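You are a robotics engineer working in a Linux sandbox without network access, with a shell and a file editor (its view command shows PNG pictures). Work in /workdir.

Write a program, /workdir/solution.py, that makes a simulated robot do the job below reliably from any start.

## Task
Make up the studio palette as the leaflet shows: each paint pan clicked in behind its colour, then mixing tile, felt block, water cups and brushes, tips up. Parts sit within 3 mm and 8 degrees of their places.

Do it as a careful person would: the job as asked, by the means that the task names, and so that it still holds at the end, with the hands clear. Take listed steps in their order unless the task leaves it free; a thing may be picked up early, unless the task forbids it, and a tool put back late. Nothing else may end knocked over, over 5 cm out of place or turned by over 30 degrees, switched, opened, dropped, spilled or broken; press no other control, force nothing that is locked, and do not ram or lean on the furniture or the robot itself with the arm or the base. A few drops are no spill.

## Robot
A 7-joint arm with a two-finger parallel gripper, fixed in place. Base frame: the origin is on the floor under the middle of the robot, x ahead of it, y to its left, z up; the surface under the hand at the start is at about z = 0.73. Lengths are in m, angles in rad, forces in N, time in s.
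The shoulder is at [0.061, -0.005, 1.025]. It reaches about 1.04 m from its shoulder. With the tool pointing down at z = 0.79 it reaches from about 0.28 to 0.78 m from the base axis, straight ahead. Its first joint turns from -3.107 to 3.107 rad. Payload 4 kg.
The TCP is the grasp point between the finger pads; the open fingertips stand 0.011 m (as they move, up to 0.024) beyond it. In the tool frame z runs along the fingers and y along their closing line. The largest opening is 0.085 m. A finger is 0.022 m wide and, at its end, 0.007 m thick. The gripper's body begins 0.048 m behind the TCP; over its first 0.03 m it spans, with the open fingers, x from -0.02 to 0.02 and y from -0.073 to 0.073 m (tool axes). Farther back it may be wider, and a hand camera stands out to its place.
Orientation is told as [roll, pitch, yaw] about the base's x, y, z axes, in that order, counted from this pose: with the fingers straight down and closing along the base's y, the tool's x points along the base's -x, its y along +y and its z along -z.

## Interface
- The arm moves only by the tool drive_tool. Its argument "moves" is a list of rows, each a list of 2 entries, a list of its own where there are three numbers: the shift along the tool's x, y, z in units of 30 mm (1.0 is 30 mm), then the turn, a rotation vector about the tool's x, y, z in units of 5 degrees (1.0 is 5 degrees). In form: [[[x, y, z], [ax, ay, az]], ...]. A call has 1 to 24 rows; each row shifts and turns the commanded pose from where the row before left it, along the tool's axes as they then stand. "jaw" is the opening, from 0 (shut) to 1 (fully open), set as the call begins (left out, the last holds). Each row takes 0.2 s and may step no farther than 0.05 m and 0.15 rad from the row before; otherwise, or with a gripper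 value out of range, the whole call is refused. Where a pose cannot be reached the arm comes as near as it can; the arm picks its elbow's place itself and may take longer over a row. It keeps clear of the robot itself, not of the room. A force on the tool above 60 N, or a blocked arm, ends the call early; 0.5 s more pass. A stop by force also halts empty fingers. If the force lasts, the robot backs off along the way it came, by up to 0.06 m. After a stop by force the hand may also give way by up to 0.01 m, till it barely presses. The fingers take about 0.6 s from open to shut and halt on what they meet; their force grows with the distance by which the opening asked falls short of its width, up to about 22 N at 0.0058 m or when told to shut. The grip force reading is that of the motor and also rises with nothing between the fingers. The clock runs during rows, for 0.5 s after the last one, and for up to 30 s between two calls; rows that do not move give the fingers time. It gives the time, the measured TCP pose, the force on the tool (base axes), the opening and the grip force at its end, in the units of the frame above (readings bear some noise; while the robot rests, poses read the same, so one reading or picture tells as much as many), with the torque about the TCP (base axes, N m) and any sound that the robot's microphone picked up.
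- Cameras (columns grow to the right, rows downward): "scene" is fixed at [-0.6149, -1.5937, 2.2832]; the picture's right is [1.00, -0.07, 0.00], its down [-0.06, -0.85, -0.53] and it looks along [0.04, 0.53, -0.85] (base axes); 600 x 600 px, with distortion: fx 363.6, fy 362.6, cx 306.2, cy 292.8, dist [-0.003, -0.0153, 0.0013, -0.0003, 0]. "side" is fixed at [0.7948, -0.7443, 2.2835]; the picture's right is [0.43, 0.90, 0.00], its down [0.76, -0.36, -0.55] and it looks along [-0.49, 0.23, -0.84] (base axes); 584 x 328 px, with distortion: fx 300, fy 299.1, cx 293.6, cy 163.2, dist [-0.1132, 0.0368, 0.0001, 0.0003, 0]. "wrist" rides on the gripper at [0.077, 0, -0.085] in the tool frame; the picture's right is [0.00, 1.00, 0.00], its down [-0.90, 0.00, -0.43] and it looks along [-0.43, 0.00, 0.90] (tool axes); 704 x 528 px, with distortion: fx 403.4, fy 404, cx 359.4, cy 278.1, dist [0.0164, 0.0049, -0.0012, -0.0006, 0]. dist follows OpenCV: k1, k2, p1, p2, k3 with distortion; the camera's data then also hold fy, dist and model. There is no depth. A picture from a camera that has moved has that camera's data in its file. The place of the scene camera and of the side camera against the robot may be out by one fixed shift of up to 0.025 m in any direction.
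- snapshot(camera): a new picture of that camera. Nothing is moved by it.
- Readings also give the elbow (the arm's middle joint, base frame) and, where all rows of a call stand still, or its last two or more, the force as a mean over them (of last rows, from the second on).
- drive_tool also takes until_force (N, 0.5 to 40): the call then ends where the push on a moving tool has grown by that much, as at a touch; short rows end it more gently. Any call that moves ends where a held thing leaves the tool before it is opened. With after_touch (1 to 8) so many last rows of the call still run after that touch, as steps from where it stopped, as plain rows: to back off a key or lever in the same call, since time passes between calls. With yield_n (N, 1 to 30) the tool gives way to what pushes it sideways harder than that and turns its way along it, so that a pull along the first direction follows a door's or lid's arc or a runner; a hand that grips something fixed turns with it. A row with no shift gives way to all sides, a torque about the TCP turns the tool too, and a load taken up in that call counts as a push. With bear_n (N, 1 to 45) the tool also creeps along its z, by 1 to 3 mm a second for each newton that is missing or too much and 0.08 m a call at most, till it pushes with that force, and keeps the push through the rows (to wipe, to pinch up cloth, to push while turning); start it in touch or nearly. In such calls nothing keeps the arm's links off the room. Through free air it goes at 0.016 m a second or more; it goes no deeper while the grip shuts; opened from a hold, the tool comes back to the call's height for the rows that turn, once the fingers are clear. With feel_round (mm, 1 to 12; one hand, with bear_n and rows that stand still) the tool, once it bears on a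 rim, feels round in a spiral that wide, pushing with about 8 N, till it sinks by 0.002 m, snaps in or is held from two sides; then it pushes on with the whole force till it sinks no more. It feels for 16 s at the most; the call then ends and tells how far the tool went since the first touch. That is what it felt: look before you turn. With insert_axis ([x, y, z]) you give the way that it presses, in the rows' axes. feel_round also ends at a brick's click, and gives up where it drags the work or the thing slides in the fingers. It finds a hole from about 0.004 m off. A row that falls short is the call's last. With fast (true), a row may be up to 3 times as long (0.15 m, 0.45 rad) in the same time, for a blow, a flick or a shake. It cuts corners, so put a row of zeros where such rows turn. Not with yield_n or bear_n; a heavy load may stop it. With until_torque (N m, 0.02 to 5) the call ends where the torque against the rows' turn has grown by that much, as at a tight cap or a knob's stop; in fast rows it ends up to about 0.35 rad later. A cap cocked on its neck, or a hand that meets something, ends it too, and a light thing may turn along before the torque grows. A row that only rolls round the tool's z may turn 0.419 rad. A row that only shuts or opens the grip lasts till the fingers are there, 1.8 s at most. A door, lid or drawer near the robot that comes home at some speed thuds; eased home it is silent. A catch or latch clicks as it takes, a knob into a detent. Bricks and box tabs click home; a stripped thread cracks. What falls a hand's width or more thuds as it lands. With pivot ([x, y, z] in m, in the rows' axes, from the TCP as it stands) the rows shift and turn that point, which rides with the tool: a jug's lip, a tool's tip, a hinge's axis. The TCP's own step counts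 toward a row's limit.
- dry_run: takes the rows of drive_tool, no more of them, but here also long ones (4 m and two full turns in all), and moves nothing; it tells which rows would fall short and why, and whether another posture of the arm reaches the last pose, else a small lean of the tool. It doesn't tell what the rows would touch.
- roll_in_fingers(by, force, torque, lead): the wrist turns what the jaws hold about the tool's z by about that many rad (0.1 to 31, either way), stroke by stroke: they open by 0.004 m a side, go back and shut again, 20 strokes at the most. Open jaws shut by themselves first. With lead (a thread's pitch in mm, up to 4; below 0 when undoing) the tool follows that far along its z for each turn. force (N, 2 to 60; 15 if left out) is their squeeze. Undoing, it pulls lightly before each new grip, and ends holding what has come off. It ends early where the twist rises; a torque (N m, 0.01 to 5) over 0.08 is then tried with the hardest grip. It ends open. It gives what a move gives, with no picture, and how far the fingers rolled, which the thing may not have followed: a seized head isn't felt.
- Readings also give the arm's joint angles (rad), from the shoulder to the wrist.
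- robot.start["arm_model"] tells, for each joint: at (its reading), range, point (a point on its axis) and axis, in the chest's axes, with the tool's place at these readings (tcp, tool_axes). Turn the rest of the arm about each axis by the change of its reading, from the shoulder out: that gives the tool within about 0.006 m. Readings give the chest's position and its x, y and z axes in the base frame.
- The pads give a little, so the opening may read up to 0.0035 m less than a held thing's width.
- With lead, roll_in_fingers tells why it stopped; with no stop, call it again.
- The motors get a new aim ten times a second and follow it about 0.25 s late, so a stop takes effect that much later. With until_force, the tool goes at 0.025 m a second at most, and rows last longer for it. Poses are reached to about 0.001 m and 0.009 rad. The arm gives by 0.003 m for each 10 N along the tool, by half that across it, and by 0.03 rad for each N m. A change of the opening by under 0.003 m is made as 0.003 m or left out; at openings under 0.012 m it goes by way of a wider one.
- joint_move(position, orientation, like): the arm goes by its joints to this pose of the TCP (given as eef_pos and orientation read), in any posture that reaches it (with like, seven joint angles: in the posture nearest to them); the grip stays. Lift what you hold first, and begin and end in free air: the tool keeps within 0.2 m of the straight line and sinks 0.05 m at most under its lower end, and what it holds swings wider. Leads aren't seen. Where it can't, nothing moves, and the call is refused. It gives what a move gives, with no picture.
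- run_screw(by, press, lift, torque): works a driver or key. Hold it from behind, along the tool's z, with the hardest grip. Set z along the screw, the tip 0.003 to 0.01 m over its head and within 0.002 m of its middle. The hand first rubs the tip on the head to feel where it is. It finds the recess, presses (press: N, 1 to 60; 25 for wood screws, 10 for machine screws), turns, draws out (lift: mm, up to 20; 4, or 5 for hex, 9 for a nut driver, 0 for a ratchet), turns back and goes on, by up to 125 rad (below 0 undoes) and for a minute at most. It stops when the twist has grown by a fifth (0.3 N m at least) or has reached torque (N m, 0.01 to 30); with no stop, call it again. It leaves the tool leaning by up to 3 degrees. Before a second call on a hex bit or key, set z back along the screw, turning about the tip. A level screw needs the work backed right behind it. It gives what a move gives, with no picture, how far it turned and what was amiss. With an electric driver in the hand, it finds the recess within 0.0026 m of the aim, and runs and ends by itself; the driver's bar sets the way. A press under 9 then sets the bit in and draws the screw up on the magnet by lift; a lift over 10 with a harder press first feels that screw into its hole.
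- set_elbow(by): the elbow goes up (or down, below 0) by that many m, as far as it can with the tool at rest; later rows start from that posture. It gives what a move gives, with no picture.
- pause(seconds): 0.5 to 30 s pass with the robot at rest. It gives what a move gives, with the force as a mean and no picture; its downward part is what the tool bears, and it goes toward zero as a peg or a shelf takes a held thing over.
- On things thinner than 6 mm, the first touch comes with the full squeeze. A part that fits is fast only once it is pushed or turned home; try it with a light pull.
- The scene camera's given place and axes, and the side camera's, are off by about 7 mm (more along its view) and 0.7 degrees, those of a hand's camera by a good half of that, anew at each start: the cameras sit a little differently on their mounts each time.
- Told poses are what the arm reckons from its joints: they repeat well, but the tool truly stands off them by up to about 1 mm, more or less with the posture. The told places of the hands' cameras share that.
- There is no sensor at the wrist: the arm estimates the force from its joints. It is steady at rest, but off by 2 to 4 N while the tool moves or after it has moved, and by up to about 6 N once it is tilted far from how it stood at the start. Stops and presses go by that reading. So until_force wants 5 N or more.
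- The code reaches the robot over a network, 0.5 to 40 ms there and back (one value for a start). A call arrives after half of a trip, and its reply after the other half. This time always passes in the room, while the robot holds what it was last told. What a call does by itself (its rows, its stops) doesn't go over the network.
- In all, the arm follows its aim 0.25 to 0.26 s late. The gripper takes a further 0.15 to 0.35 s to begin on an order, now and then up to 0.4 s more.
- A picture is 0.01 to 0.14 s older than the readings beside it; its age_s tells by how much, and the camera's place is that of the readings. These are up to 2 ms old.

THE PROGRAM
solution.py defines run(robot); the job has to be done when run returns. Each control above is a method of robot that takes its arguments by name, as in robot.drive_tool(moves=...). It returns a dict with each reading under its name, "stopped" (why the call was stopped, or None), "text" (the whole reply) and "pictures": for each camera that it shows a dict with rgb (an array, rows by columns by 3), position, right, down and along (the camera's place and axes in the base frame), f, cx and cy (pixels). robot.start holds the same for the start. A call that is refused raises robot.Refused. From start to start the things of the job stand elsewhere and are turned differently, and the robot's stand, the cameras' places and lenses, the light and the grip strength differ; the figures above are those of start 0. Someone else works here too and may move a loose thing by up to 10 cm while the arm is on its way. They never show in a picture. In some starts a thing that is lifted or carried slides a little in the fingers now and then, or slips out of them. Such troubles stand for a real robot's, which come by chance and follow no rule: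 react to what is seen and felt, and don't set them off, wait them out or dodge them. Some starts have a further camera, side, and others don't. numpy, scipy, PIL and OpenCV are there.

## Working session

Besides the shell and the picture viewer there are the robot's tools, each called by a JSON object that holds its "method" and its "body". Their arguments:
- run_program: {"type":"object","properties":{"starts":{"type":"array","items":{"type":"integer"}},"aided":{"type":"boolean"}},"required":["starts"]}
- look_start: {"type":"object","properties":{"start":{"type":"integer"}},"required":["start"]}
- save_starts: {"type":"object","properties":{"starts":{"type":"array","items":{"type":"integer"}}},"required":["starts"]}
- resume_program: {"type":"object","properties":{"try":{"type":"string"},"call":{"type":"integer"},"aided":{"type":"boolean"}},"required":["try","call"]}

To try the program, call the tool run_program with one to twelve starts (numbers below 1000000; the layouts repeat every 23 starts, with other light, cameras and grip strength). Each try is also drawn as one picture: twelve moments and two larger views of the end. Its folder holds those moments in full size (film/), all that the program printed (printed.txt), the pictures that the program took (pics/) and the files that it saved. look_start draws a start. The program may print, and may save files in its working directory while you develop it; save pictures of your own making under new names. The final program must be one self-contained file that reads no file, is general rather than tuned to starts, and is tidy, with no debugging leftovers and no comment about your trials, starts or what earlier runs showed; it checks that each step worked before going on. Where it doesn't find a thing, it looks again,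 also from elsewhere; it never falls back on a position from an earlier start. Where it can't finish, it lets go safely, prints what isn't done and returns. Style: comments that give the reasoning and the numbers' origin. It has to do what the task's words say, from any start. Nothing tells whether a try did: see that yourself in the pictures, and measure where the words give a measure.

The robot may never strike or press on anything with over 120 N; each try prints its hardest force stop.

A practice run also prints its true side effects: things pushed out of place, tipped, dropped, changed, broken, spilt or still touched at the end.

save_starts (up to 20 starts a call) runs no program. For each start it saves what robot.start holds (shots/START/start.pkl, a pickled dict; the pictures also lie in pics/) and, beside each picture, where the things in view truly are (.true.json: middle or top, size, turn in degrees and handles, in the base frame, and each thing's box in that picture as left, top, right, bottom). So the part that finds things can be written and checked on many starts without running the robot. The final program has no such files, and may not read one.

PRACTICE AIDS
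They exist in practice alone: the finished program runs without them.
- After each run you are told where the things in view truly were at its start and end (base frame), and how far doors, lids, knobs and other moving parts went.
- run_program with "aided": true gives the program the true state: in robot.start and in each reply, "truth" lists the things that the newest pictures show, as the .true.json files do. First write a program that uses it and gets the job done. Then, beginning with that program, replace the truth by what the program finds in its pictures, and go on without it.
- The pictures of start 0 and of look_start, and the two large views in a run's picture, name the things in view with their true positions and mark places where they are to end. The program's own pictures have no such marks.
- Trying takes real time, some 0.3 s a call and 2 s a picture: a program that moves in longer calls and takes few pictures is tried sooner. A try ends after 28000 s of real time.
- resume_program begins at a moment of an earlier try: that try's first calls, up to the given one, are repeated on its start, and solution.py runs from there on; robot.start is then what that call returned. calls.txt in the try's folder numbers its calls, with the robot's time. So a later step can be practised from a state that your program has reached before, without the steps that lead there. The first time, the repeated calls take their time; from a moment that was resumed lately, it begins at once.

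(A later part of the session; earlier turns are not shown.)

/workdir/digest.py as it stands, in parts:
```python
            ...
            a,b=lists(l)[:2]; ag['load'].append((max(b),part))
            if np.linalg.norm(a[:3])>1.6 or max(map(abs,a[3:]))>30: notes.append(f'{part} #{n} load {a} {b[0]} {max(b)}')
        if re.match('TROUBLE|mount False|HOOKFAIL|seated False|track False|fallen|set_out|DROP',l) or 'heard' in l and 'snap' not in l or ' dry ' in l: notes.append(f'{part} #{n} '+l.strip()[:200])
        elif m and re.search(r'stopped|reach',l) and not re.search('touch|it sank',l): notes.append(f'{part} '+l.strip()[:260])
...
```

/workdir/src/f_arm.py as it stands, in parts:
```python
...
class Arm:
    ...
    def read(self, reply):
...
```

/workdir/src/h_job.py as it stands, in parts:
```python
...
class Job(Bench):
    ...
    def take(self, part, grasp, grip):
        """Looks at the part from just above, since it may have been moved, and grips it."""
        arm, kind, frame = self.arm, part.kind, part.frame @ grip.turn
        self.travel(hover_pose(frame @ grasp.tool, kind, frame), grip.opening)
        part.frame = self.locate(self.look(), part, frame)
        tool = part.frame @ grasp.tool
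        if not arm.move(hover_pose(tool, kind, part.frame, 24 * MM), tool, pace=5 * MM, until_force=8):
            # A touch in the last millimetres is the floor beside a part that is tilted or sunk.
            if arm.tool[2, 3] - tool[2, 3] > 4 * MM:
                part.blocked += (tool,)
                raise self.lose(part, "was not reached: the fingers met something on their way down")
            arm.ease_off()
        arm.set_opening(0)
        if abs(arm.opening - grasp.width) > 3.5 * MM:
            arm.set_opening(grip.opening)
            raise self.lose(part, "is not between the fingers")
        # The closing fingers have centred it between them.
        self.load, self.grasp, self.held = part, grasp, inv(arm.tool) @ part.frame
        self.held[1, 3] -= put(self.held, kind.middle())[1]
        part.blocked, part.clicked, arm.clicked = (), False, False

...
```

{"method": "run_program", "body": {"starts": [25,1026,2027,3028,4029,5030,6031,7032,8033,9034,10035,11036], "aided": true}}

```text
start 25: the program ran to its end; ended at 593 s after 430 calls; force stops 0; side effects: none; picture: runs/020_start25/film.png
truly, at the start (base frame, m): studio palette middle [0.54, 0.071, 0.751], turned -88.0 degrees; water cup middle [0.629, -0.168, 0.757], turned -87.0 degrees; mop brush middle [0.692, -0.17, 0.805], turned -87.0 degrees; water cup middle [0.632, -0.248, 0.757], turned -87.0 degrees; mop brush middle [0.695, -0.24, 0.805], turned -87.0 degrees; mixing tile middle [0.57, -0.211, 0.746], turned -87.0 degrees; felt blotting block middle [0.511, -0.214, 0.749], turned -87.0 degrees; yellow paint pan middle [0.644, 0.36, 0.742], turned -90.0 degrees; orange paint pan middle [0.528, 0.304, 0.742], turned -90.0 degrees; red paint pan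 middle [0.702, 0.416, 0.742], turned -90.0 degrees; pink paint pan middle [0.586, 0.36, 0.742], turned -90.0 degrees; purple paint pan middle [0.702, 0.304, 0.742], turned -90.0 degrees; blue paint pan middle [0.528, 0.416, 0.742], turned -90.0 degrees; teal paint pan middle [0.586, 0.304, 0.742], turned -90.0 degrees; green paint pan middle [0.702, 0.36, 0.742], turned -90.0 degrees; brown paint pan middle [0.528, 0.36, 0.742], turned -90.0 degrees
truly, at the end (base frame, m): studio palette middle [0.454, 0.091, 0.751], turned -88.0 degrees; water cup middle [0.464, -0.025, 0.763], turned -96.0 degrees; mop brush middle [0.522, -0.043, 0.817], turned -75.0 degrees; water cup middle [0.406, -0.026, 0.763], turned -105.0 degrees; mop brush middle [0.52, 0.003, 0.817], turned -76.0 degrees; mixing tile middle [0.511, 0.177, 0.752], turned -88.0 degrees; felt blotting block middle [0.514, 0.074, 0.755], turned -88.0 degrees; yellow paint pan middle [0.458, 0.216, 0.752], turned -88.0 degrees; orange paint pan middle [0.459, 0.181, 0.752], turned -89.0 degrees; red paint pan middle [0.46, 0.146, 0.752], turned -88.0 degrees; pink paint pan middle [0.461, 0.111, 0.752], turned -88.0 degrees; purple paint pan middle [0.463, 0.076, 0.752], turned -89.0 degrees; blue paint pan middle [0.464, 0.041, 0.752], turned -88.0 degrees; teal paint pan middle [0.402, 0.214, 0.752], turned -88.0 degrees; green paint pan middle [0.403, 0.179, 0.752], turned -88.0 degrees; brown paint pan middle [0.404, 0.144, 0.752], turned -88.0 degrees
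The palette is made up.

start 1026: the program ran to its end; ended at 571 s after 414 calls; force stops 0; side effects: none; picture: runs/020_start1026/film.png
truly, at the start (base frame, m): studio palette middle [0.545, 0.011, 0.751], turned -87.0 degrees; water cup middle [0.652, -0.23, 0.757], turned -143.0 degrees; mop brush middle [0.702, -0.223, 0.805], turned -86.0 degrees; water cup middle [0.644, -0.302, 0.757], turned -86.0 degrees; mop brush middle [0.707, -0.293, 0.805], turned -86.0 degrees; mixing tile middle [0.581, -0.266, 0.746], turned -86.0 degrees; felt blotting block middle [0.522, -0.269, 0.749], turned -86.0 degrees; yellow paint pan middle [0.644, 0.31, 0.742], turned -90.0 degrees; orange paint pan middle [0.528, 0.254, 0.742], turned -90.0 degrees; red paint pan middle [0.702, 0.366, 0.742], turned -90.0 degrees; pink paint pan middle [0.586, 0.31, 0.742], turned -90.0 degrees; purple paint pan middle [0.702, 0.254, 0.742], turned -90.0 degrees; blue paint pan middle [0.528, 0.366, 0.742], turned -90.0 degrees; teal paint pan middle [0.586, 0.254, 0.742], turned -90.0 degrees; green paint pan middle [0.702, 0.31, 0.742], turned -90.0 degrees; brown paint pan middle [0.528, 0.31, 0.742], turned -90.0 degrees
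truly, at the end (base frame, m): studio palette middle [0.545, 0.011, 0.751], turned -87.0 degrees; water cup middle [0.557, -0.104, 0.763], turned -158.0 degrees; mop brush middle [0.613, -0.077, 0.817], turned -94.0 degrees; water cup middle [0.499, -0.107, 0.763], turned -115.0 degrees; mop brush middle [0.615, -0.122, 0.817], turned -114.0 degrees; mixing tile middle [0.602, 0.097, 0.752], turned -87.0 degrees; felt blotting block middle [0.606, -0.005, 0.755], turned -88.0 degrees; yellow paint pan middle [0.548, 0.136, 0.752], turned -88.0 degrees; orange paint pan middle [0.549, 0.101, 0.752], turned -87.0 degrees; red paint pan middle [0.551, 0.066, 0.752], turned -87.0 degrees; pink paint pan middle [0.553, 0.031, 0.752], turned -87.0 degrees; purple paint pan middle [0.554, -0.004, 0.752], turned -88.0 degrees; blue paint pan middle [0.556, -0.039, 0.752], turned -87.0 degrees; teal paint pan middle [0.492, 0.133, 0.752], turned -88.0 degrees; green paint pan middle [0.493, 0.098, 0.752], turned -87.0 degrees; brown paint pan middle [0.495, 0.063, 0.752], turned -87.0 degrees
The palette is made up.

start 2027: the program ran to its end; ended at 545 s after 405 calls; force stops 0; side effects: none; picture: runs/020_start2027/film.png
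truly, at the start (base frame, m): studio palette middle [0.542, 0.074, 0.751], turned -85.0 degrees; water cup middle [0.618, -0.171, 0.757], turned -78.0 degrees; mop brush middle [0.681, -0.164, 0.805], turned -78.0 degrees; water cup middle [0.648, -0.249, 0.757], turned -51.0 degrees; mop brush middle [0.695, -0.232, 0.805], turned -78.0 degrees; mixing tile middle [0.567, -0.223, 0.746], turned -78.0 degrees; felt blotting block middle [0.509, -0.235, 0.749], turned -78.0 degrees; orange paint pan middle [0.528, 0.304, 0.742], turned -90.0 degrees; purple paint pan middle [0.702, 0.304, 0.742], turned -90.0 degrees; blue paint pan middle [0.528, 0.416, 0.742], turned -90.0 degrees; teal paint pan middle [0.586, 0.304, 0.742], turned -90.0 degrees; green paint pan middle [0.702, 0.36, 0.742], turned -90.0 degrees; brown paint pan middle [0.528, 0.36, 0.742], turned -90.0 degrees; black paint pan middle [0.644, 0.304, 0.742], turned -90.0 degrees; gold paint pan middle [0.586, 0.416, 0.742], turned -90.0 degrees; pan tray middle [0.615, 0.36, 0.734], turned -90.0 degrees
truly, at the end (base frame, m): studio palette middle [0.54, 0.074, 0.751], turned -85.0 degrees; water cup middle [0.557, -0.04, 0.763], turned -94.0 degrees; mop brush middle [0.616, -0.055, 0.817], turned -72.0 degrees; water cup middle [0.499, -0.046, 0.763], turned -75.0 degrees; mop brush middle [0.611, -0.011, 0.817], turned -64.0 degrees; mixing tile middle [0.592, 0.163, 0.752], turned -85.0 degrees; felt blotting block middle [0.601, 0.061, 0.755], turned -85.0 degrees; yellow paint pan middle [0.537, 0.199, 0.752], turned -85.0 degrees; orange paint pan middle [0.54, 0.164, 0.752], turned -85.0 degrees; red paint pan middle [0.543, 0.129, 0.752], turned -86.0 degrees; pink paint pan middle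 [0.547, 0.095, 0.752], turned -85.0 degrees; purple paint pan middle [0.55, 0.06, 0.752], turned -85.0 degrees; blue paint pan middle [0.553, 0.025, 0.752], turned -85.0 degrees; teal paint pan middle [0.481, 0.194, 0.752], turned -85.0 degrees; green paint pan middle [0.484, 0.159, 0.752], turned -85.0 degrees; brown paint pan middle [0.488, 0.124, 0.752], turned -84.0 degrees
The palette is made up.

start 3028: the program ran to its end; ended at 556 s after 408 calls; force stops 0; side effects: none; picture: runs/020_start3028/film.png
truly, at the start (base frame, m): studio palette middle [0.541, 0.015, 0.751], turned -84.0 degrees; water cup middle [0.645, -0.239, 0.757], turned -90.0 degrees; mop brush middle [0.708, -0.245, 0.805], turned -90.0 degrees; water cup middle [0.645, -0.319, 0.757], turned -90.0 degrees; mop brush middle [0.708, -0.315, 0.805], turned -90.0 degrees; mixing tile middle [0.584, -0.279, 0.746], turned -90.0 degrees; felt blotting block middle [0.525, -0.278, 0.749], turned -90.0 degrees; yellow paint pan middle [0.644, 0.31, 0.742], turned -90.0 degrees; orange paint pan middle [0.528, 0.254, 0.742], turned -90.0 degrees; red paint pan middle [0.702, 0.366, 0.742], turned -90.0 degrees; pink paint pan middle [0.586, 0.31, 0.742], turned -90.0 degrees; purple paint pan middle [0.702, 0.254, 0.742], turned -90.0 degrees; blue paint pan middle [0.528, 0.366, 0.742], turned -90.0 degrees; teal paint pan middle [0.586, 0.254, 0.742], turned -90.0 degrees; green paint pan middle [0.702, 0.31, 0.742], turned -90.0 degrees; brown paint pan middle [0.528, 0.31, 0.742], turned -90.0 degrees
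truly, at the end (base frame, m): studio palette middle [0.541, 0.015, 0.751], turned -84.0 degrees; water cup middle [0.56, -0.098, 0.763], turned -104.0 degrees; mop brush middle [0.614, -0.067, 0.817], turned -84.0 degrees; water cup middle [0.503, -0.105, 0.763], turned -104.0 degrees; mop brush middle [0.619, -0.112, 0.817], turned -104.0 degrees; mixing tile middle [0.591, 0.106, 0.752], turned -83.0 degrees; felt blotting block middle [0.602, 0.004, 0.755], turned -83.0 degrees; yellow paint pan middle [0.535, 0.14, 0.752], turned -84.0 degrees; orange paint pan middle [0.539, 0.105, 0.752], turned -84.0 degrees; red paint pan middle [0.543, 0.07, 0.752], turned -83.0 degrees; pink paint pan middle [0.546, 0.036, 0.752], turned -84.0 degrees; purple paint pan middle [0.55, 0.001, 0.752], turned -83.0 degrees; blue paint pan middle [0.554, -0.034, 0.752], turned -83.0 degrees; teal paint pan middle [0.479, 0.134, 0.752], turned -84.0 degrees; green paint pan middle [0.483, 0.099, 0.752], turned -84.0 degrees; brown paint pan middle [0.487, 0.064, 0.752], turned -83.0 degrees
The palette is made up.

start 4029: the program ran to its end; ended at 617 s after 413 calls; force stops 0; side effects: none; picture: runs/020_start4029/film.png
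truly, at the start (base frame, m): studio palette middle [0.543, -0.034, 0.751], turned -91.0 degrees; water cup middle [0.649, -0.282, 0.757], turned -97.0 degrees; mop brush middle [0.711, -0.295, 0.805], turned -97.0 degrees; water cup middle [0.639, -0.362, 0.757], turned -97.0 degrees; mop brush middle [0.702, -0.364, 0.805], turned -97.0 degrees; mixing tile middle [0.583, -0.314, 0.746], turned -97.0 degrees; felt blotting block middle [0.509, -0.312, 0.749], turned 180.0 degrees; teal paint pan middle [0.586, 0.204, 0.742], turned -90.0 degrees; brush stand middle [0.619, -0.319, 0.747], turned -97.0 degrees
truly, at the end (base frame, m): studio palette middle [0.542, -0.036, 0.751], turned -90.0 degrees; water cup middle [0.49, -0.152, 0.763], turned -106.0 degrees; mop brush middle [0.604, -0.171, 0.817], turned -82.0 degrees; water cup middle [0.548, -0.151, 0.763], turned -116.0 degrees; mop brush middle [0.605, -0.126, 0.817], turned -77.0 degrees; mixing tile middle [0.602, 0.048, 0.752], turned -90.0 degrees; felt blotting block middle [0.602, -0.054, 0.755], turned -90.0 degrees; yellow paint pan middle [0.55, 0.089, 0.752], turned -90.0 degrees; orange paint pan middle [0.55, 0.054, 0.752], turned -90.0 degrees; red paint pan middle [0.55, 0.019, 0.752], turned -90.0 degrees; pink paint pan middle [0.55, -0.016, 0.752], turned -90.0 degrees; purple paint pan middle [0.55, -0.051, 0.752], turned -90.0 degrees; blue paint pan middle [0.55, -0.086, 0.752], turned -90.0 degrees; teal paint pan middle [0.494, 0.089, 0.752], turned -90.0 degrees; green paint pan middle [0.494, 0.054, 0.752], turned -90.0 degrees; brown paint pan middle [0.494, 0.019, 0.752], turned -90.0 degrees
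The palette is made up.

start 5030: the program ran to its end; ended at 1073 s after 677 calls; force stops 0; side effects: none; picture: runs/020_start5030/film.png
truly, at the start (base frame, m): studio palette middle [0.618, -0.039, 0.751], turned -82.0 degrees; water cup middle [0.69, -0.265, 0.757], turned -90.0 degrees; mop brush middle [0.753, -0.27, 0.805], turned -90.0 degrees; water cup middle [0.69, -0.345, 0.757], turned -90.0 degrees; mop brush middle [0.753, -0.34, 0.805], turned -90.0 degrees; mixing tile middle [0.629, -0.305, 0.746], turned -90.0 degrees; felt blotting block middle [0.55, -0.299, 0.749], turned 24.0 degrees; yellow paint pan middle [0.694, 0.26, 0.742], turned -90.0 degrees; orange paint pan middle [0.578, 0.204, 0.742], turned -90.0 degrees; red paint pan middle [0.752, 0.316, 0.742], turned -90.0 degrees; pink paint pan middle [0.636, 0.26, 0.742], turned -90.0 degrees; purple paint pan middle [0.752, 0.204, 0.742], turned -90.0 degrees; blue paint pan middle [0.578, 0.316, 0.742], turned -90.0 degrees; teal paint pan middle [0.636, 0.204, 0.742], turned -90.0 degrees; green paint pan middle [0.752, 0.26, 0.742], turned -90.0 degrees; brown paint pan middle [0.578, 0.26, 0.742], turned -90.0 degrees
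truly, at the end (base frame, m): studio palette middle [0.618, -0.039, 0.751], turned -82.0 degrees; water cup middle [0.639, -0.152, 0.763], turned -81.0 degrees; mop brush middle [0.692, -0.119, 0.817], turned -89.0 degrees; water cup middle [0.582, -0.159, 0.763], turned -72.0 degrees; mop brush middle [0.699, -0.164, 0.817], turned -22.0 degrees; mixing tile middle [0.666, 0.053, 0.752], turned -82.0 degrees; felt blotting block middle [0.68, -0.048, 0.755], turned 97.0 degrees; yellow paint pan middle [0.609, 0.086, 0.752], turned -82.0 degrees; orange paint pan middle [0.614, 0.051, 0.752], turned -82.0 degrees; red paint pan middle [0.618, 0.017, 0.752], turned -82.0 degrees; pink paint pan middle [0.623, -0.018, 0.752], turned -82.0 degrees; purple paint pan middle [0.628, -0.053, 0.752], turned -83.0 degrees; blue paint pan middle [0.633, -0.087, 0.752], turned -82.0 degrees; teal paint pan middle [0.554, 0.079, 0.752], turned -82.0 degrees; green paint pan middle [0.558, 0.044, 0.752], turned -83.0 degrees; brown paint pan middle [0.563, 0.009, 0.752], turned -82.0 degrees
Note: paint pan 6 is no longer between the fingers
Note: paint pan 6 is not in its place yet
Note: brush 1 is no longer between the fingers
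Note: brush 1 is not in its place yet
Note: brush 1 is not in its place yet
Note: brush 1 is not in its place yet
Note: brush 1 is not in its place yet
Note: the palette is nowhere to be seen
The palette is made up.

start 6031: the program ran to its end; ended at 568 s after 420 calls; force stops 0; side effects: none; picture: runs/020_start6031/film.png
truly, at the start (base frame, m): studio palette middle [0.565, 0.057, 0.751], turned -86.0 degrees; water cup middle [0.652, -0.168, 0.757], turned -123.0 degrees; mop brush middle [0.703, -0.17, 0.805], turned -90.0 degrees; water cup middle [0.64, -0.245, 0.757], turned -90.0 degrees; mop brush middle [0.703, -0.24, 0.805], turned -90.0 degrees; mixing tile middle [0.579, -0.205, 0.746], turned -90.0 degrees; felt blotting block middle [0.52, -0.205, 0.749], turned -90.0 degrees; yellow paint pan middle [0.644, 0.36, 0.742], turned -90.0 degrees; orange paint pan middle [0.528, 0.304, 0.742], turned -90.0 degrees; red paint pan middle [0.702, 0.416, 0.742], turned -90.0 degrees; pink paint pan middle [0.586, 0.36, 0.742], turned -90.0 degrees; purple paint pan middle [0.702, 0.304, 0.742], turned -90.0 degrees; blue paint pan middle [0.528, 0.416, 0.742], turned -90.0 degrees; teal paint pan middle [0.586, 0.304, 0.742], turned -90.0 degrees; green paint pan middle [0.702, 0.36, 0.742], turned -90.0 degrees; brown paint pan middle [0.528, 0.36, 0.742], turned -90.0 degrees
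truly, at the end (base frame, m): studio palette middle [0.562, 0.057, 0.751], turned -87.0 degrees; water cup middle [0.575, -0.057, 0.763], turned -129.0 degrees; mop brush middle [0.633, -0.073, 0.817], turned -86.0 degrees; water cup middle [0.517, -0.061, 0.763], turned -115.0 degrees; mop brush middle [0.63, -0.029, 0.817], turned -74.0 degrees; mixing tile middle [0.617, 0.145, 0.752], turned -87.0 degrees; felt blotting block middle [0.623, 0.043, 0.755], turned -87.0 degrees; yellow paint pan middle [0.563, 0.183, 0.752], turned -87.0 degrees; orange paint pan middle [0.565, 0.148, 0.752], turned -87.0 degrees; red paint pan middle [0.567, 0.113, 0.752], turned -86.0 degrees; pink paint pan middle [0.569, 0.078, 0.752], turned -87.0 degrees; purple paint pan middle [0.571, 0.043, 0.752], turned -87.0 degrees; blue paint pan middle [0.573, 0.008, 0.752], turned -87.0 degrees; teal paint pan middle [0.507, 0.179, 0.752], turned -87.0 degrees; green paint pan middle [0.509, 0.144, 0.752], turned -87.0 degrees; brown paint pan middle [0.511, 0.109, 0.752], turned -87.0 degrees
Note: brush 2 is not in its place yet
The palette is made up.

start 7032: the program ran to its end; ended at 600 s after 419 calls; force stops 0; side effects: none; picture: runs/020_start7032/film.png
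truly, at the start (base frame, m): studio palette middle [0.538, 0.073, 0.751], turned -85.0 degrees; water cup middle [0.622, -0.171, 0.757], turned -85.0 degrees; mop brush middle [0.686, -0.17, 0.805], turned -85.0 degrees; water cup middle [0.629, -0.25, 0.757], turned -85.0 degrees; mop brush middle [0.691, -0.24, 0.805], turned -85.0 degrees; mixing tile middle [0.565, -0.216, 0.746], turned -85.0 degrees; felt blotting block middle [0.506, -0.221, 0.749], turned -85.0 degrees; yellow paint pan middle [0.644, 0.36, 0.742], turned -90.0 degrees; orange paint pan middle [0.528, 0.304, 0.742], turned -90.0 degrees; red paint pan middle [0.702, 0.416, 0.742], turned -90.0 degrees; pink paint pan middle [0.586, 0.36, 0.742], turned -90.0 degrees; purple paint pan middle [0.702, 0.304, 0.742], turned -90.0 degrees; blue paint pan middle [0.528, 0.416, 0.742], turned -90.0 degrees; teal paint pan middle [0.586, 0.304, 0.742], turned -90.0 degrees; green paint pan middle [0.702, 0.36, 0.742], turned -90.0 degrees; brown paint pan middle [0.528, 0.36, 0.742], turned -90.0 degrees
truly, at the end (base frame, m): studio palette middle [0.539, 0.073, 0.751], turned -85.0 degrees; water cup middle [0.556, -0.042, 0.763], turned -90.0 degrees; mop brush middle [0.614, -0.056, 0.817], turned -79.0 degrees; water cup middle [0.498, -0.047, 0.763], turned -110.0 degrees; mop brush middle [0.611, -0.011, 0.817], turned -71.0 degrees; mixing tile middle [0.59, 0.162, 0.752], turned -84.0 degrees; felt blotting block middle [0.6, 0.06, 0.755], turned -85.0 degrees; yellow paint pan middle [0.535, 0.198, 0.752], turned -85.0 degrees; orange paint pan middle [0.538, 0.163, 0.752], turned -84.0 degrees; red paint pan middle [0.542, 0.128, 0.752], turned -85.0 degrees; pink paint pan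 middle [0.545, 0.093, 0.752], turned -85.0 degrees; purple paint pan middle [0.548, 0.058, 0.752], turned -85.0 degrees; blue paint pan middle [0.551, 0.024, 0.752], turned -84.0 degrees; teal paint pan middle [0.479, 0.193, 0.752], turned -85.0 degrees; green paint pan middle [0.482, 0.158, 0.752], turned -85.0 degrees; brown paint pan middle [0.486, 0.123, 0.752], turned -84.0 degrees
The palette is made up.

start 8033: the program ran to its end; ended at 575 s after 410 calls; force stops 0; side effects: none; picture: runs/020_start8033/film.png
truly, at the start (base frame, m): studio palette middle [0.551, 0.066, 0.751], turned -92.0 degrees; water cup middle [0.643, -0.17, 0.757], turned -93.0 degrees; mop brush middle [0.706, -0.178, 0.805], turned -93.0 degrees; water cup middle [0.639, -0.249, 0.757], turned -93.0 degrees; mop brush middle [0.702, -0.248, 0.805], turned -93.0 degrees; mixing tile middle [0.58, -0.206, 0.746], turned -93.0 degrees; felt blotting block middle [0.504, -0.2, 0.749], turned 23.0 degrees; yellow paint pan middle [0.644, 0.36, 0.742], turned -90.0 degrees; orange paint pan middle [0.528, 0.304, 0.742], turned -90.0 degrees; red paint pan middle [0.702, 0.416, 0.742], turned -90.0 degrees; pink paint pan middle [0.586, 0.36, 0.742], turned -90.0 degrees; purple paint pan middle [0.702, 0.304, 0.742], turned -90.0 degrees; blue paint pan middle [0.528, 0.416, 0.742], turned -90.0 degrees; teal paint pan middle [0.586, 0.304, 0.742], turned -90.0 degrees; green paint pan middle [0.702, 0.36, 0.742], turned -90.0 degrees; brown paint pan middle [0.528, 0.36, 0.742], turned -90.0 degrees
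truly, at the end (base frame, m): studio palette middle [0.55, 0.065, 0.751], turned -92.0 degrees; water cup middle [0.553, -0.05, 0.763], turned -94.0 degrees; mop brush middle [0.609, -0.071, 0.817], turned -84.0 degrees; water cup middle [0.496, -0.049, 0.763], turned -105.0 degrees; mop brush middle [0.611, -0.026, 0.817], turned -84.0 degrees; mixing tile middle [0.612, 0.148, 0.752], turned -91.0 degrees; felt blotting block middle [0.609, 0.045, 0.755], turned 89.0 degrees; yellow paint pan middle [0.562, 0.19, 0.752], turned -92.0 degrees; orange paint pan middle [0.561, 0.155, 0.752], turned -90.0 degrees; red paint pan middle [0.56, 0.12, 0.752], turned -91.0 degrees; pink paint pan middle [0.559, 0.085, 0.752], turned -92.0 degrees; purple paint pan middle [0.558, 0.05, 0.752], turned -92.0 degrees; blue paint pan middle [0.557, 0.015, 0.752], turned -92.0 degrees; teal paint pan middle [0.506, 0.192, 0.752], turned -91.0 degrees; green paint pan middle [0.505, 0.157, 0.752], turned -92.0 degrees; brown paint pan middle [0.504, 0.122, 0.752], turned -92.0 degrees
The palette is made up.

start 9034: the program ran to its end; ended at 571 s after 410 calls; force stops 0; side effects: none; picture: runs/020_start9034/film.png
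truly, at the start (base frame, m): studio palette middle [0.542, 0.07, 0.751], turned -103.0 degrees; water cup middle [0.64, -0.165, 0.757], turned -90.0 degrees; mop brush middle [0.703, -0.17, 0.805], turned -90.0 degrees; water cup middle [0.64, -0.245, 0.757], turned -90.0 degrees; mop brush middle [0.703, -0.24, 0.805], turned -90.0 degrees; mixing tile middle [0.579, -0.205, 0.746], turned -90.0 degrees; felt blotting block middle [0.513, -0.185, 0.749], turned -171.0 degrees; yellow paint pan middle [0.644, 0.36, 0.742], turned -90.0 degrees; orange paint pan middle [0.528, 0.304, 0.742], turned -90.0 degrees; red paint pan middle [0.702, 0.416, 0.742], turned -90.0 degrees; pink paint pan middle [0.586, 0.36, 0.742], turned -90.0 degrees; purple paint pan middle [0.702, 0.304, 0.742], turned -90.0 degrees; blue paint pan middle [0.528, 0.416, 0.742], turned -90.0 degrees; teal paint pan middle [0.586, 0.304, 0.742], turned -90.0 degrees; green paint pan middle [0.702, 0.36, 0.742], turned -90.0 degrees; brown paint pan middle [0.528, 0.36, 0.742], turned -90.0 degrees
truly, at the end (base frame, m): studio palette middle [0.54, 0.07, 0.751], turned -103.0 degrees; water cup middle [0.521, -0.043, 0.763], turned -102.0 degrees; mop brush middle [0.571, -0.076, 0.817], turned -83.0 degrees; water cup middle [0.464, -0.03, 0.763], turned -103.0 degrees; mop brush middle [0.581, -0.032, 0.817], turned -94.0 degrees; mixing tile middle [0.618, 0.139, 0.752], turned -103.0 degrees; felt blotting block middle [0.595, 0.039, 0.755], turned -104.0 degrees; yellow paint pan middle [0.577, 0.19, 0.752], turned -103.0 degrees; orange paint pan middle [0.569, 0.156, 0.752], turned -103.0 degrees; red paint pan middle [0.561, 0.122, 0.752], turned -103.0 degrees; pink paint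 pan middle [0.553, 0.088, 0.752], turned -103.0 degrees; purple paint pan middle [0.545, 0.054, 0.752], turned -103.0 degrees; blue paint pan middle [0.537, 0.02, 0.752], turned -103.0 degrees; teal paint pan middle [0.522, 0.203, 0.752], turned -103.0 degrees; green paint pan middle [0.514, 0.169, 0.752], turned -103.0 degrees; brown paint pan middle [0.506, 0.135, 0.752], turned -103.0 degrees
The palette is made up.

start 10035: the program ran to its end; ended at 614 s after 442 calls; force stops 0; side effects: none; picture: runs/020_start10035/film.png
truly, at the start (base frame, m): studio palette middle [0.547, 0.069, 0.751], turned -88.0 degrees; water cup middle [0.613, -0.173, 0.757], turned -76.0 degrees; mop brush middle [0.675, -0.163, 0.805], turned -76.0 degrees; water cup middle [0.646, -0.248, 0.757], turned -111.0 degrees; mop brush middle [0.693, -0.23, 0.805], turned -76.0 degrees; mixing tile middle [0.564, -0.227, 0.746], turned -76.0 degrees; felt blotting block middle [0.492, -0.244, 0.749], turned -156.0 degrees; yellow paint pan middle [0.644, 0.36, 0.742], turned -90.0 degrees; orange paint pan middle [0.528, 0.304, 0.742], turned -90.0 degrees; red paint pan middle [0.702, 0.416, 0.742], turned -90.0 degrees; pink paint pan middle [0.586, 0.36, 0.742], turned -90.0 degrees; purple paint pan middle [0.702, 0.304, 0.742], turned -90.0 degrees; blue paint pan middle [0.528, 0.416, 0.742], turned -90.0 degrees; teal paint pan middle [0.586, 0.304, 0.742], turned -90.0 degrees; green paint pan middle [0.702, 0.36, 0.742], turned -90.0 degrees; brown paint pan middle [0.528, 0.36, 0.742], turned -90.0 degrees
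truly, at the end (base frame, m): studio palette middle [0.463, 0.022, 0.751], turned -87.0 degrees; water cup middle [0.418, -0.096, 0.763], turned -103.0 degrees; mop brush middle [0.533, -0.11, 0.817], turned -74.0 degrees; water cup middle [0.475, -0.092, 0.764], turned -146.0 degrees; mop brush middle [0.53, -0.064, 0.817], turned -54.0 degrees; mixing tile middle [0.519, 0.11, 0.752], turned -87.0 degrees; felt blotting block middle [0.524, 0.007, 0.755], turned -87.0 degrees; yellow paint pan middle [0.465, 0.147, 0.752], turned -87.0 degrees; orange paint pan middle [0.467, 0.113, 0.752], turned -87.0 degrees; red paint pan middle [0.468, 0.078, 0.752], turned -87.0 degrees; pink paint pan middle [0.47, 0.043, 0.752], turned -87.0 degrees; purple paint pan middle [0.472, 0.008, 0.752], turned -86.0 degrees; blue paint pan middle [0.474, -0.027, 0.752], turned -87.0 degrees; teal paint pan middle [0.409, 0.145, 0.752], turned -87.0 degrees; green paint pan middle [0.411, 0.11, 0.752], turned -87.0 degrees; brown paint pan middle [0.412, 0.075, 0.752], turned -87.0 degrees
Note: brush 2 is not in its place yet
The palette is made up.

start 11036: the program ran to its end; ended at 653 s after 457 calls; force stops 0; side effects: none; picture: runs/020_start11036/film.png
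truly, at the start (base frame, m): studio palette middle [0.541, -0.028, 0.751], turned -86.0 degrees; water cup middle [0.629, -0.265, 0.757], turned -93.0 degrees; mop brush middle [0.692, -0.273, 0.805], turned -93.0 degrees; water cup middle [0.624, -0.345, 0.757], turned -93.0 degrees; mop brush middle [0.688, -0.343, 0.805], turned -93.0 degrees; mixing tile middle [0.566, -0.301, 0.746], turned -93.0 degrees; felt blotting block middle [0.507, -0.297, 0.749], turned -93.0 degrees; yellow paint pan middle [0.644, 0.26, 0.742], turned -90.0 degrees; orange paint pan middle [0.528, 0.204, 0.742], turned -90.0 degrees; red paint pan middle [0.702, 0.316, 0.742], turned -90.0 degrees; pink paint pan middle [0.586, 0.26, 0.742], turned -90.0 degrees; purple paint pan middle [0.702, 0.204, 0.742], turned -90.0 degrees; blue paint pan middle [0.528, 0.316, 0.742], turned -90.0 degrees; teal paint pan middle [0.586, 0.204, 0.742], turned -90.0 degrees; green paint pan middle [0.702, 0.26, 0.742], turned -90.0 degrees; brown paint pan middle [0.528, 0.26, 0.742], turned -90.0 degrees
truly, at the end (base frame, m): studio palette middle [0.539, -0.03, 0.751], turned -86.0 degrees; water cup middle [0.496, -0.148, 0.763], turned -99.0 degrees; mop brush middle [0.611, -0.161, 0.817], turned -71.0 degrees; water cup middle [0.553, -0.144, 0.763], turned -118.0 degrees; mop brush middle [0.607, -0.116, 0.817], turned -90.0 degrees; mixing tile middle [0.592, 0.059, 0.752], turned -86.0 degrees; felt blotting block middle [0.6, -0.044, 0.755], turned -86.0 degrees; yellow paint pan middle [0.537, 0.095, 0.752], turned -86.0 degrees; orange paint pan middle [0.54, 0.06, 0.752], turned -86.0 degrees; red paint pan middle [0.543, 0.025, 0.752], turned -86.0 degrees; pink paint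 pan middle [0.545, -0.01, 0.752], turned -86.0 degrees; purple paint pan middle [0.548, -0.045, 0.752], turned -86.0 degrees; blue paint pan middle [0.55, -0.079, 0.752], turned -86.0 degrees; teal paint pan middle [0.482, 0.091, 0.752], turned -86.0 degrees; green paint pan middle [0.484, 0.056, 0.752], turned -86.0 degrees; brown paint pan middle [0.487, 0.021, 0.752], turned -86.0 degrees
Note: brush 1 is not in its place yet
Note: brush 1 is not in its place yet
The palette is made up.
```

```bash
cd /workdir && python digest.py 020 14 | cut -c1-260
```

```text
020_start25 end 592.7 pics 75 snaps 12 feels ['9', '11'] min {'track': 0.94, 'locate': (0.9, 'water cup 2'), 'load': (0.93, 'mixing tile'), 'home': (0.91, 'water cup 2')} worst home [1.  1.4 1.7] end real 1154s
     setup #14 mount False [4.6, -0.9, -6.3, 0.4, -3.1, -2.4] top 772.5 ([539.8, 71.9, 749.4], -88.2, 0.0) [[0.1, 0.2, -0.2, -1.8, -0.2, -0.4], [0.1, -0.3, -0.1, 0.1, 0.3, 0.5], [-0.1, 0.2, 0.2, -1.4, 0.8, -0.1], [-
     pan 1 #58 load [-1.6, -0.2, 2.8, -0.5, -4.7, 4.3] 0.78 0.97
020_start1026 end 571.0 pics 67 snaps 12 feels ['1', '12'] min {'track': 0.9, 'locate': (0.88, 'water cup 2'), 'load': (0.81, 'pan 12'), 'home': (0.9, 'water cup 2')} worst home [1.  1.8 1.8] end real 1103s
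     pan 1 #37 load [0.8, 0.3, -1.8, 0.7, -3.3, -4.0] 0.94 0.98
     pan 3 #84 load [0.7, 0.4, -2.1, 4.7, -1.5, -7.3] 0.85 0.95
     pan 4 #106 load [-0.1, 0.4, -2.4, 2.7, -18.1, -3.9] 0.85 0.97
     pan 6 #151 load [1.7, 0.0, -5.1, -1.6, 16.9, -0.4] 0.79 0.86
     pan 12 #285 load [-0.2, 0.4, 1.6, -0.6, -25.8, 1.0] 0.68 0.81
     inspect #410 seated False brush 1 ag 0.00 iv 0.00 off [0.0, 0.0] turn 0.0 TRUE mop brush [0.615, -0.122, 0.817] -114.0 0 [0.75, 0.885]
020_start2027 end 544.6 pics 65 snaps 12 feels ['10'] min {'track': 0.95, 'locate': (0.87, 'water cup 1'), 'load': (0.74, 'mixing tile'), 'home': (0.9, 'water cup 1')} worst home [1.2 1.6 2.1] end real 1069s
     pan 11 #255 load [0.8, 0.2, -2.8, -1.9, -32.1, -2.3] 0.75 0.95
     mixing tile #300 load [-0.7, 1.4, -1.8, 6.3, 20.3, 12.6] 0.58 0.74
     inspect #401 seated False brush 1 ag 0.00 iv 0.00 off [0.0, 0.0] turn 0.0 TRUE mop brush [0.616, -0.055, 0.817] -72.0 0 [0.75, 0.885]
020_start3028 end 556.4 pics 66 snaps 12 feels ['3', '8'] min {'track': 0.91, 'locate': (0.88, 'water cup 1'), 'load': (0.91, 'pan 2'), 'home': (0.9, 'water cup 2')} worst home [0.9 1.5 1.7] end real 1075s
     pan 8 #189 load [0.6, -0.0, -2.6, -0.8, -5.2, -2.1] 0.84 0.98
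     pan 12 #279 load [0.1, 0.3, -3.4, 1.7, -12.4, -6.2] 0.77 0.93
     inspect #402 seated False brush 1 ag 0.00 iv 0.00 off [0.0, 0.0] turn 0.0 TRUE mop brush [0.619, -0.112, 0.817] -104.0 0 [0.75, 0.885]
     inspect #404 seated False brush 1 ag 1.00 iv 0.08 off [4.6, -0.1] turn 4.1 TRUE mop brush [0.619, -0.112, 0.817] -104.0 0 [0.75, 0.885]
020_start4029 end 616.5 pics 65 snaps 12 feels ['4', '7', '11', '12', 'brush 1'] min {'track': 0.86, 'locate': (0.86, 'water cup 1'), 'load': (0.91, 'brush 2'), 'home': (0.89, 'water cup 1')} worst home [1.2 1.5 1.9] end real 1147s
     inspect #407 seated False brush 1 ag 0.00 iv 0.00 off [0.0, 0.0] turn 0.0 TRUE mop brush [0.604, -0.171, 0.817] -82.0 0 [0.75, 0.885]
     inspect #409 seated False brush 1 ag 0.00 iv 0.00 off [0.0, 0.0] turn 0.0 TRUE mop brush [0.604, -0.171, 0.817] -82.0 0 [0.75, 0.885]Traceback (most recent call last):
  File "/workdir/digest.py", line 21, in <module>
    _,mv,a=lists(l)[:3]; ag['locate'].append((max(a[1:]),part))
                                              ~~~^^^^^^^
ValueError: max() iterable argument is empty
```

```bash
cd /workdir && sed -i 's/max(a\[1:\]),part/max(a[1:] or a),part/; s/np.linalg.norm(a\[:3\])>1.6 or max(map(abs,a\[3:\]))>30/np.linalg.norm(a[:3])>6 or max(map(abs,a[3:]))>60 or max(b)<0.8/' digest.py && python - <<'E'
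s=open('/workdir/digest.py').read()
s=s.replace("        if re.match('TROUBLE","        if part=='inspect' and re.search(r'iv 0\\.[012]',l): continue\n        if re.match('TROUBLE")
open('/workdir/digest.py','w').write(s)
E
for s in 5030 6031 7032 8033 9034 10035 11036; do python digest.py 020_start$s 30 | cut -c1-240; done
```

```text
020_start5030 end 1073.2 pics 146 snaps 12 feels ['6', '7', '12', 'brush 1', 'brush 1', 'brush 2'] min {'track': 0.66, 'locate': (0.81, 'brush 1'), 'load': (0.83, 'pan 12'), 'home': (0.89, 'water cup 1')} worst home [1.  1.7 2.6] end real 1
     pan 6 #179 t306.5 drive 11 {} [590.4, 14.9, 809.0] [0.1, -0.4, 5.9] F [-0.3, 0.6, -0.6] w 0.0 24.5 j [-0.69, 1.51, 0.97, 2.73] stopped in row 9: the held thing left the tool
     pan 6 #179 TROUBLE paint pan 6 is no longer between the fingers d=[0.3, 0.0, -0.9, -0.5, 1.6, -0.4] ag 0.95 iv 1.00 [0.82, 0.95, 0.84, 0.95, 0.98, 0.92, 0.93, 0.41, 0.32, 0.97, 1.0, 0.95, 0.9, 0.93, 0.89, 0.95]
     pan 6 #195 fallen paint pan 6 False ([621.4, 55.9, 754.3], -17.7, 40.9) [0.99, 0.99, 0.96, 0.96, 0.94, 0.94] TRUE pink paint pan [0.624, -0.018, 0.752] -82.0 0 [0.744, 0.76]
     pan 6 #195 set_out paint pan 6 ([621.4, 55.9, 754.3], -17.7, 40.9)
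     pan 6 #208 TROUBLE paint pan 6 is not in its place yet d=[-0.3, 0.6, 0.0, -6.1, 2.3, -19.4] ag 0.93 iv 1.00 [0.8, 0.44, 0.53, 0.58, 0.54, 0.37, 0.43, 0.48, 0.41, 0.41, 0.32, 0.49, 0.43, 0.38, 0.37, 0.93]
     brush 1 #456 t689.9 drive 9 {} [707.4, -193.5, 887.1] [0.3, -31.9, -43.9] F [0.1, 0.6, -1.3] w 0.0 24.0 j [-0.16, 1.47, 0.6, 1.94] stopped in row 7: the held thing left the tool
     brush 1 #456 TROUBLE brush 1 is no longer between the fingers d=[-0.3, 0.0, 0.4, 0.7, -0.4, -7.3] ag 1.00 iv 1.00 [0.89, 0.92, 0.41, 0.47, 0.91, 0.92, 0.98, 0.97, 0.97, 0.53, 0.18, 0.99, 0.92, 1.0, 0.99, 1.0]
     brush 1 #476 fallen brush 1 False ([689.7, -268.0, 743.2], 101.6, 80.7) [0.94, 0.94, 0.94, 0.93, 0.93, 0.93] TRUE mop brush [0.753, -0.27, 0.805] -90.0 0 [0.738, 0.873]
     brush 1 #476 set_out brush 1 ([689.7, -268.0, 743.2], 101.6, 80.7)
     brush 1 #489 TROUBLE brush 1 is not in its place yet d=[0.1, -0.1, -0.2, 0.3, 0.0, 0.9] ag 0.93 iv 1.00 [0.93, 0.09, 0.12, 0.07, 0.33, 0.92, 0.25, 0.19, 0.12, 0.25, 0.24, 0.6, 0.26, 0.21, 0.35, 0.93]
     brush 1 #502 fallen brush 1 False ([447.1, 0.4, 739.0], 0.1, 90.8) [0.87, 0.87, 0.87, 0.87, 0.87, 0.87] TRUE mop brush [0.378, 0.0, 0.736] -90.0 90 [0.728, 0.743]
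     brush 1 #502 #504 dry would fall short: row 2, 3, 4, 5 (row 2: joint 4 at its end (1 is at the shoulder); short by 0.084 m and 0.454 rad; another posture of the arm reaches the last
     brush 1 #502 #505 dry would fall short: row 2, 3, 4, 5 (row 2: joint 4 at its end (1 is at the shoulder); short by 0.084 m and 0.454 rad; another posture of the arm reaches the last
     brush 1 #502 #506 dry would fall short: row 2, 3, 4, 5 (row 2: joint 4 at its end (1 is at the shoulder); short by 0.084 m and 0.454 rad; another posture of the arm reaches the last
     brush 1 #502 #507 dry would fall short: row 2, 3, 4, 5 (row 2: joint 4 at its end (1 is at the shoulder); short by 0.084 m and 0.454 rad; another posture of the arm reaches the last
     brush 1 #502 #508 dry would fall short: row 2, 3, 4, 5 (row 2: joint 4 at its end (1 is at the shoulder); short by 0.084 m and 0.454 rad; another posture of the arm reaches the last
     brush 1 #502 #509 dry would fall short: row 2, 3, 4, 5 (row 2: joint 4 at its end (1 is at the shoulder); short by 0.084 m and 0.454 rad; another posture of the arm reaches the last
     brush 1 #502 #510 dry would fall short: row 2, 3, 4, 5 (row 2: joint 4 at its end (1 is at the shoulder); short by 0.084 m and 0.454 rad; another posture of the arm reaches the last
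     brush 1 #502 #511 dry would fall short: row 2, 3, 4, 5 (row 2: joint 4 at its end (1 is at the shoulder); short by 0.084 m and 0.454 rad; another posture of the arm reaches the last
     brush 1 #502 set_out brush 1 ([447.1, 0.4, 739.0], 0.1, 90.8)
     brush 1 #523 TROUBLE brush 1 is not in its place yet d=[1.5, -0.5, 0.4, -0.0, 10.3, -0.2] ag 0.81 iv 1.00 [0.45, 0.38, 0.87, 0.31, 0.26, 0.38, 0.16, 0.87, 0.29, 0.16, 0.87, 0.29, 0.21, 0.87, 0.25, 0.81]
     brush 1 #536 fallen brush 1 False ([401.5, 66.4, 737.1], -90.7, 89.4) [0.83, 0.83, 0.83, 0.83, 0.82, 0.82] TRUE mop brush [0.4, -0.003, 0.736] 0.0 90 [0.728, 0.743]
     brush 1 #554 seated False brush 1 ag 0.98 iv 1.00 off [2.0, 1.9] turn 1.8 TRUE mop brush [0.7, -0.166, 0.818] -27.0 3 [0.75, 0.885]
     brush 1 #554 TROUBLE brush 1 is not in its place yet d=[-0.8, 0.3, 1.1, -48.6, -18.2, -11.9] ag 0.95 iv 1.00 [0.94, 1.0, 1.0, 1.0, 0.84, 0.99, 0.98, 0.99, 0.99, 0.98, 0.18, 0.17, 0.23, 0.28, 0.21, 0.95]
     brush 1 #558 locate moved [3.5, -0.3, -0.2, -6.2, -26.5, -0.0] [0.99, 0.84, 0.98]
     brush 1 #574 seated False brush 1 ag 0.99 iv 1.00 off [3.3, 2.0] turn 2.9 TRUE mop brush [0.701, -0.167, 0.818] -25.0 4 [0.75, 0.885]
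     brush 1 #574 TROUBLE brush 1 is not in its place yet d=[-1.1, 0.2, 1.1, -53.9, 6.6, -5.2] ag 0.71 iv 1.00 [0.96, 0.96, 0.85, 0.7, 0.26, 0.35, 0.99, 0.99, 0.74, 0.99, 0.22, 0.18, 0.3, 0.16, 0.22, 0.71]
     brush 1 #591 track False [0.6, 0.29, 0.35] None
     brush 1 #626 TROUBLE the palette is nowhere to be seen d=[1.1, -0.8, 0.3, 0.2, -5.2, -8.5] ag 0.69 iv 0.44 [0.36, 0.97, 0.31, 0.3, 0.81, 0.98, 0.75, 0.67, 0.69, 0.61, 0.81, 0.97, 0.68, 0.74, 0.62, 0.69]
020_start6031 end 567.9 pics 67 snaps 12 feels ['2', '3'] min {'track': 0.92, 'locate': (0.89, 'water cup 2'), 'load': (0.88, 'pan 7'), 'home': (0.93, 'water cup 2')} worst home [1.3 1.5 1.6] end real 1094s
     brush 2 #398 seated False brush 2 ag 0.97 iv 1.00 off [2.6, 2.1] turn 2.5 TRUE mop brush [0.633, -0.03, 0.818] -77.0 4 [0.75, 0.885]
     brush 2 #398 TROUBLE brush 2 is not in its place yet d=[-0.7, 3.9, -0.3, 22.2, 12.4, 10.7] ag 0.17 iv 1.00 [0.95, 0.95, 0.95, 0.95, 0.79, 0.95, 0.97, 0.97, 0.88, 0.97, 0.22, 0.18, 0.26, 0.29, 0.22, 0.17]
020_start7032 end 599.8 pics 67 snaps 12 feels ['2', '6', '7', '8', '9'] min {'track': 0.82, 'locate': (0.85, 'water cup 1'), 'load': (0.77, 'pan 4'), 'home': (0.88, 'water cup 1')} worst home [1.1 1.6 2.2] end real 1160s
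     pan 4 #101 load [0.7, 0.4, -1.6, 3.9, 16.6, -5.8] 0.73 0.77
     pan 6 #150 seated False paint pan 6 ag 0.92 iv 0.31 off [0.5, 0.6] turn 1.1 TRUE pink paint pan [0.545, 0.093, 0.752] -85.0 0 [0.744, 0.76]
     pan 6 #154 load [0.9, -0.1, -2.0, 4.7, -1.3, -3.3] 0.71 0.77
     pan 12 #293 load [-0.5, 0.3, 0.0, 2.7, -6.2, -2.6] 0.78 0.78
020_start8033 end 574.7 pics 65 snaps 12 feels ['1', '3', '6', '9'] min {'track': 0.92, 'locate': (0.86, 'water cup 2'), 'load': (0.9, 'pan 10'), 'home': (0.87, 'water cup 1')} worst home [1.1 1.6 1.8] end real 1024s
020_start9034 end 570.6 pics 66 snaps 12 feels ['7', '7'] min {'track': 0.92, 'locate': (0.85, 'water cup 2'), 'load': (0.86, 'pan 7'), 'home': (0.88, 'water cup 2')} worst home [0.9 1.7 1.9] end real 967s
     pan 7 #169 seated False paint pan 7 ag 1.00 iv 0.22 off [0.2, 1.6] turn 2.0 TRUE red paint pan [0.561, 0.122, 0.753] -103.0 1 [0.745, 0.762]
020_start10035 end 613.6 pics 74 snaps 12 feels ['2', '3', '7'] min {'track': 0.92, 'locate': (0.89, 'water cup 2'), 'load': (0.84, 'pan 6'), 'home': (0.89, 'water cup 2')} worst home [1.  1.7 2.4] end real 1166s
     setup #14 mount False [2.4, -2.3, -0.5, -7.9, -3.9, -2.3] top 751.0 ([546.6, 68.7, 750.6], -87.5, 0.0) [[0.0, 0.1, 0.1, -1.4, -0.8, 0.4], [0.1, -0.1, -0.1, 0.7, -0.2, -0.1], [-0.1, 0.0, 0.1, -2.6, -0.2, -0.3], 
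     brush 2 #418 seated False brush 2 ag 0.99 iv 1.00 off [3.0, 0.9] turn 2.5 TRUE mop brush [0.53, -0.062, 0.818] -64.0 3 [0.75, 0.885]
     brush 2 #418 TROUBLE brush 2 is not in its place yet d=[-0.5, 5.1, 0.4, 55.0, 13.5, 4.5] ag 0.13 iv 1.00 [0.94, 0.95, 0.95, 0.95, 0.71, 0.94, 0.99, 1.0, 1.0, 1.0, 1.0, 1.0, 1.0, 0.15, 0.11, 0.13]
020_start11036 end 652.5 pics 75 snaps 12 feels ['1', '2', '4', '6', '7', '12'] min {'track': 0.73, 'locate': (0.83, 'water cup 1'), 'load': (0.84, 'pan 6'), 'home': (0.89, 'water cup 1')} worst home [1.1 1.9 1.9] end real 1230s
     pan 6 #156 seated False paint pan 6 ag 0.92 iv 0.30 off [0.6, 0.4] turn 1.1 TRUE black paint pan [0.489, -0.014, 0.753] -86.0 2 [0.745, 0.762]
     brush 1 #395 seated False brush 1 ag 1.00 iv 1.00 off [2.7, 1.3] turn 2.5 TRUE mop brush [0.614, -0.16, 0.818] -81.0 3 [0.75, 0.885]
     brush 1 #395 TROUBLE brush 1 is not in its place yet d=[-0.4, 3.3, 0.3, 13.9, -4.2, 20.9] ag 0.17 iv 1.00 [0.96, 0.99, 0.99, 0.85, 0.83, 0.96, 1.0, 1.0, 0.71, 1.0, 0.27, 0.18, 1.0, 0.14, 0.19, 0.17]
     brush 1 #412 seated False brush 1 ag 0.99 iv 1.00 off [3.4, 0.1] turn 2.7 TRUE mop brush [0.609, -0.157, 0.818] -81.0 3 [0.75, 0.885]
     brush 1 #412 TROUBLE brush 1 is not in its place yet d=[-1.7, 3.6, -0.4, 30.9, 2.4, 16.1] ag 0.12 iv 1.00 [0.94, 0.99, 0.99, 0.99, 0.84, 0.96, 0.99, 1.0, 1.0, 0.53, 0.25, 0.18, 0.53, 0.18, 0.18, 0.12]
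```

```bash
cd /workdir && awk '/#574 PICTURE/{f=1} f' runs/020_start5030/trace.txt | grep -v dry | sed -E 's/ j \[[^]]*\]//; s/until_force/uf/; s/drive //' | grep -v -E "^  #[0-9]+ t.*\{('jaw': [0-9.]+)?\}" | cut -c1-200 | head -70; grep "seated" runs/020_start10035/trace.txt | grep cup
```

```text
seated True water cup 1 ag 0.95 iv 1.00 off [0.6, 1.7] turn 2.4 TRUE water cup [0.475, -0.092, 0.764] -146.0 3 [0.744, 0.784]
seated True water cup 2 ag 0.89 iv 1.00 off [0.5, 0.6] turn 0.4 TRUE water cup [0.418, -0.096, 0.763] -103.0 0 [0.744, 0.782]
seated True water cup 1 ag 0.89 iv 1.00 off [0.1, 0.8] turn 2.0 TRUE water cup [0.475, -0.092, 0.764] -146.0 3 [0.744, 0.784]
seated True water cup 2 ag 0.94 iv 1.00 off [1.0, -0.4] turn 0.6 TRUE water cup [0.418, -0.096, 0.763] -103.0 0 [0.744, 0.782]
```

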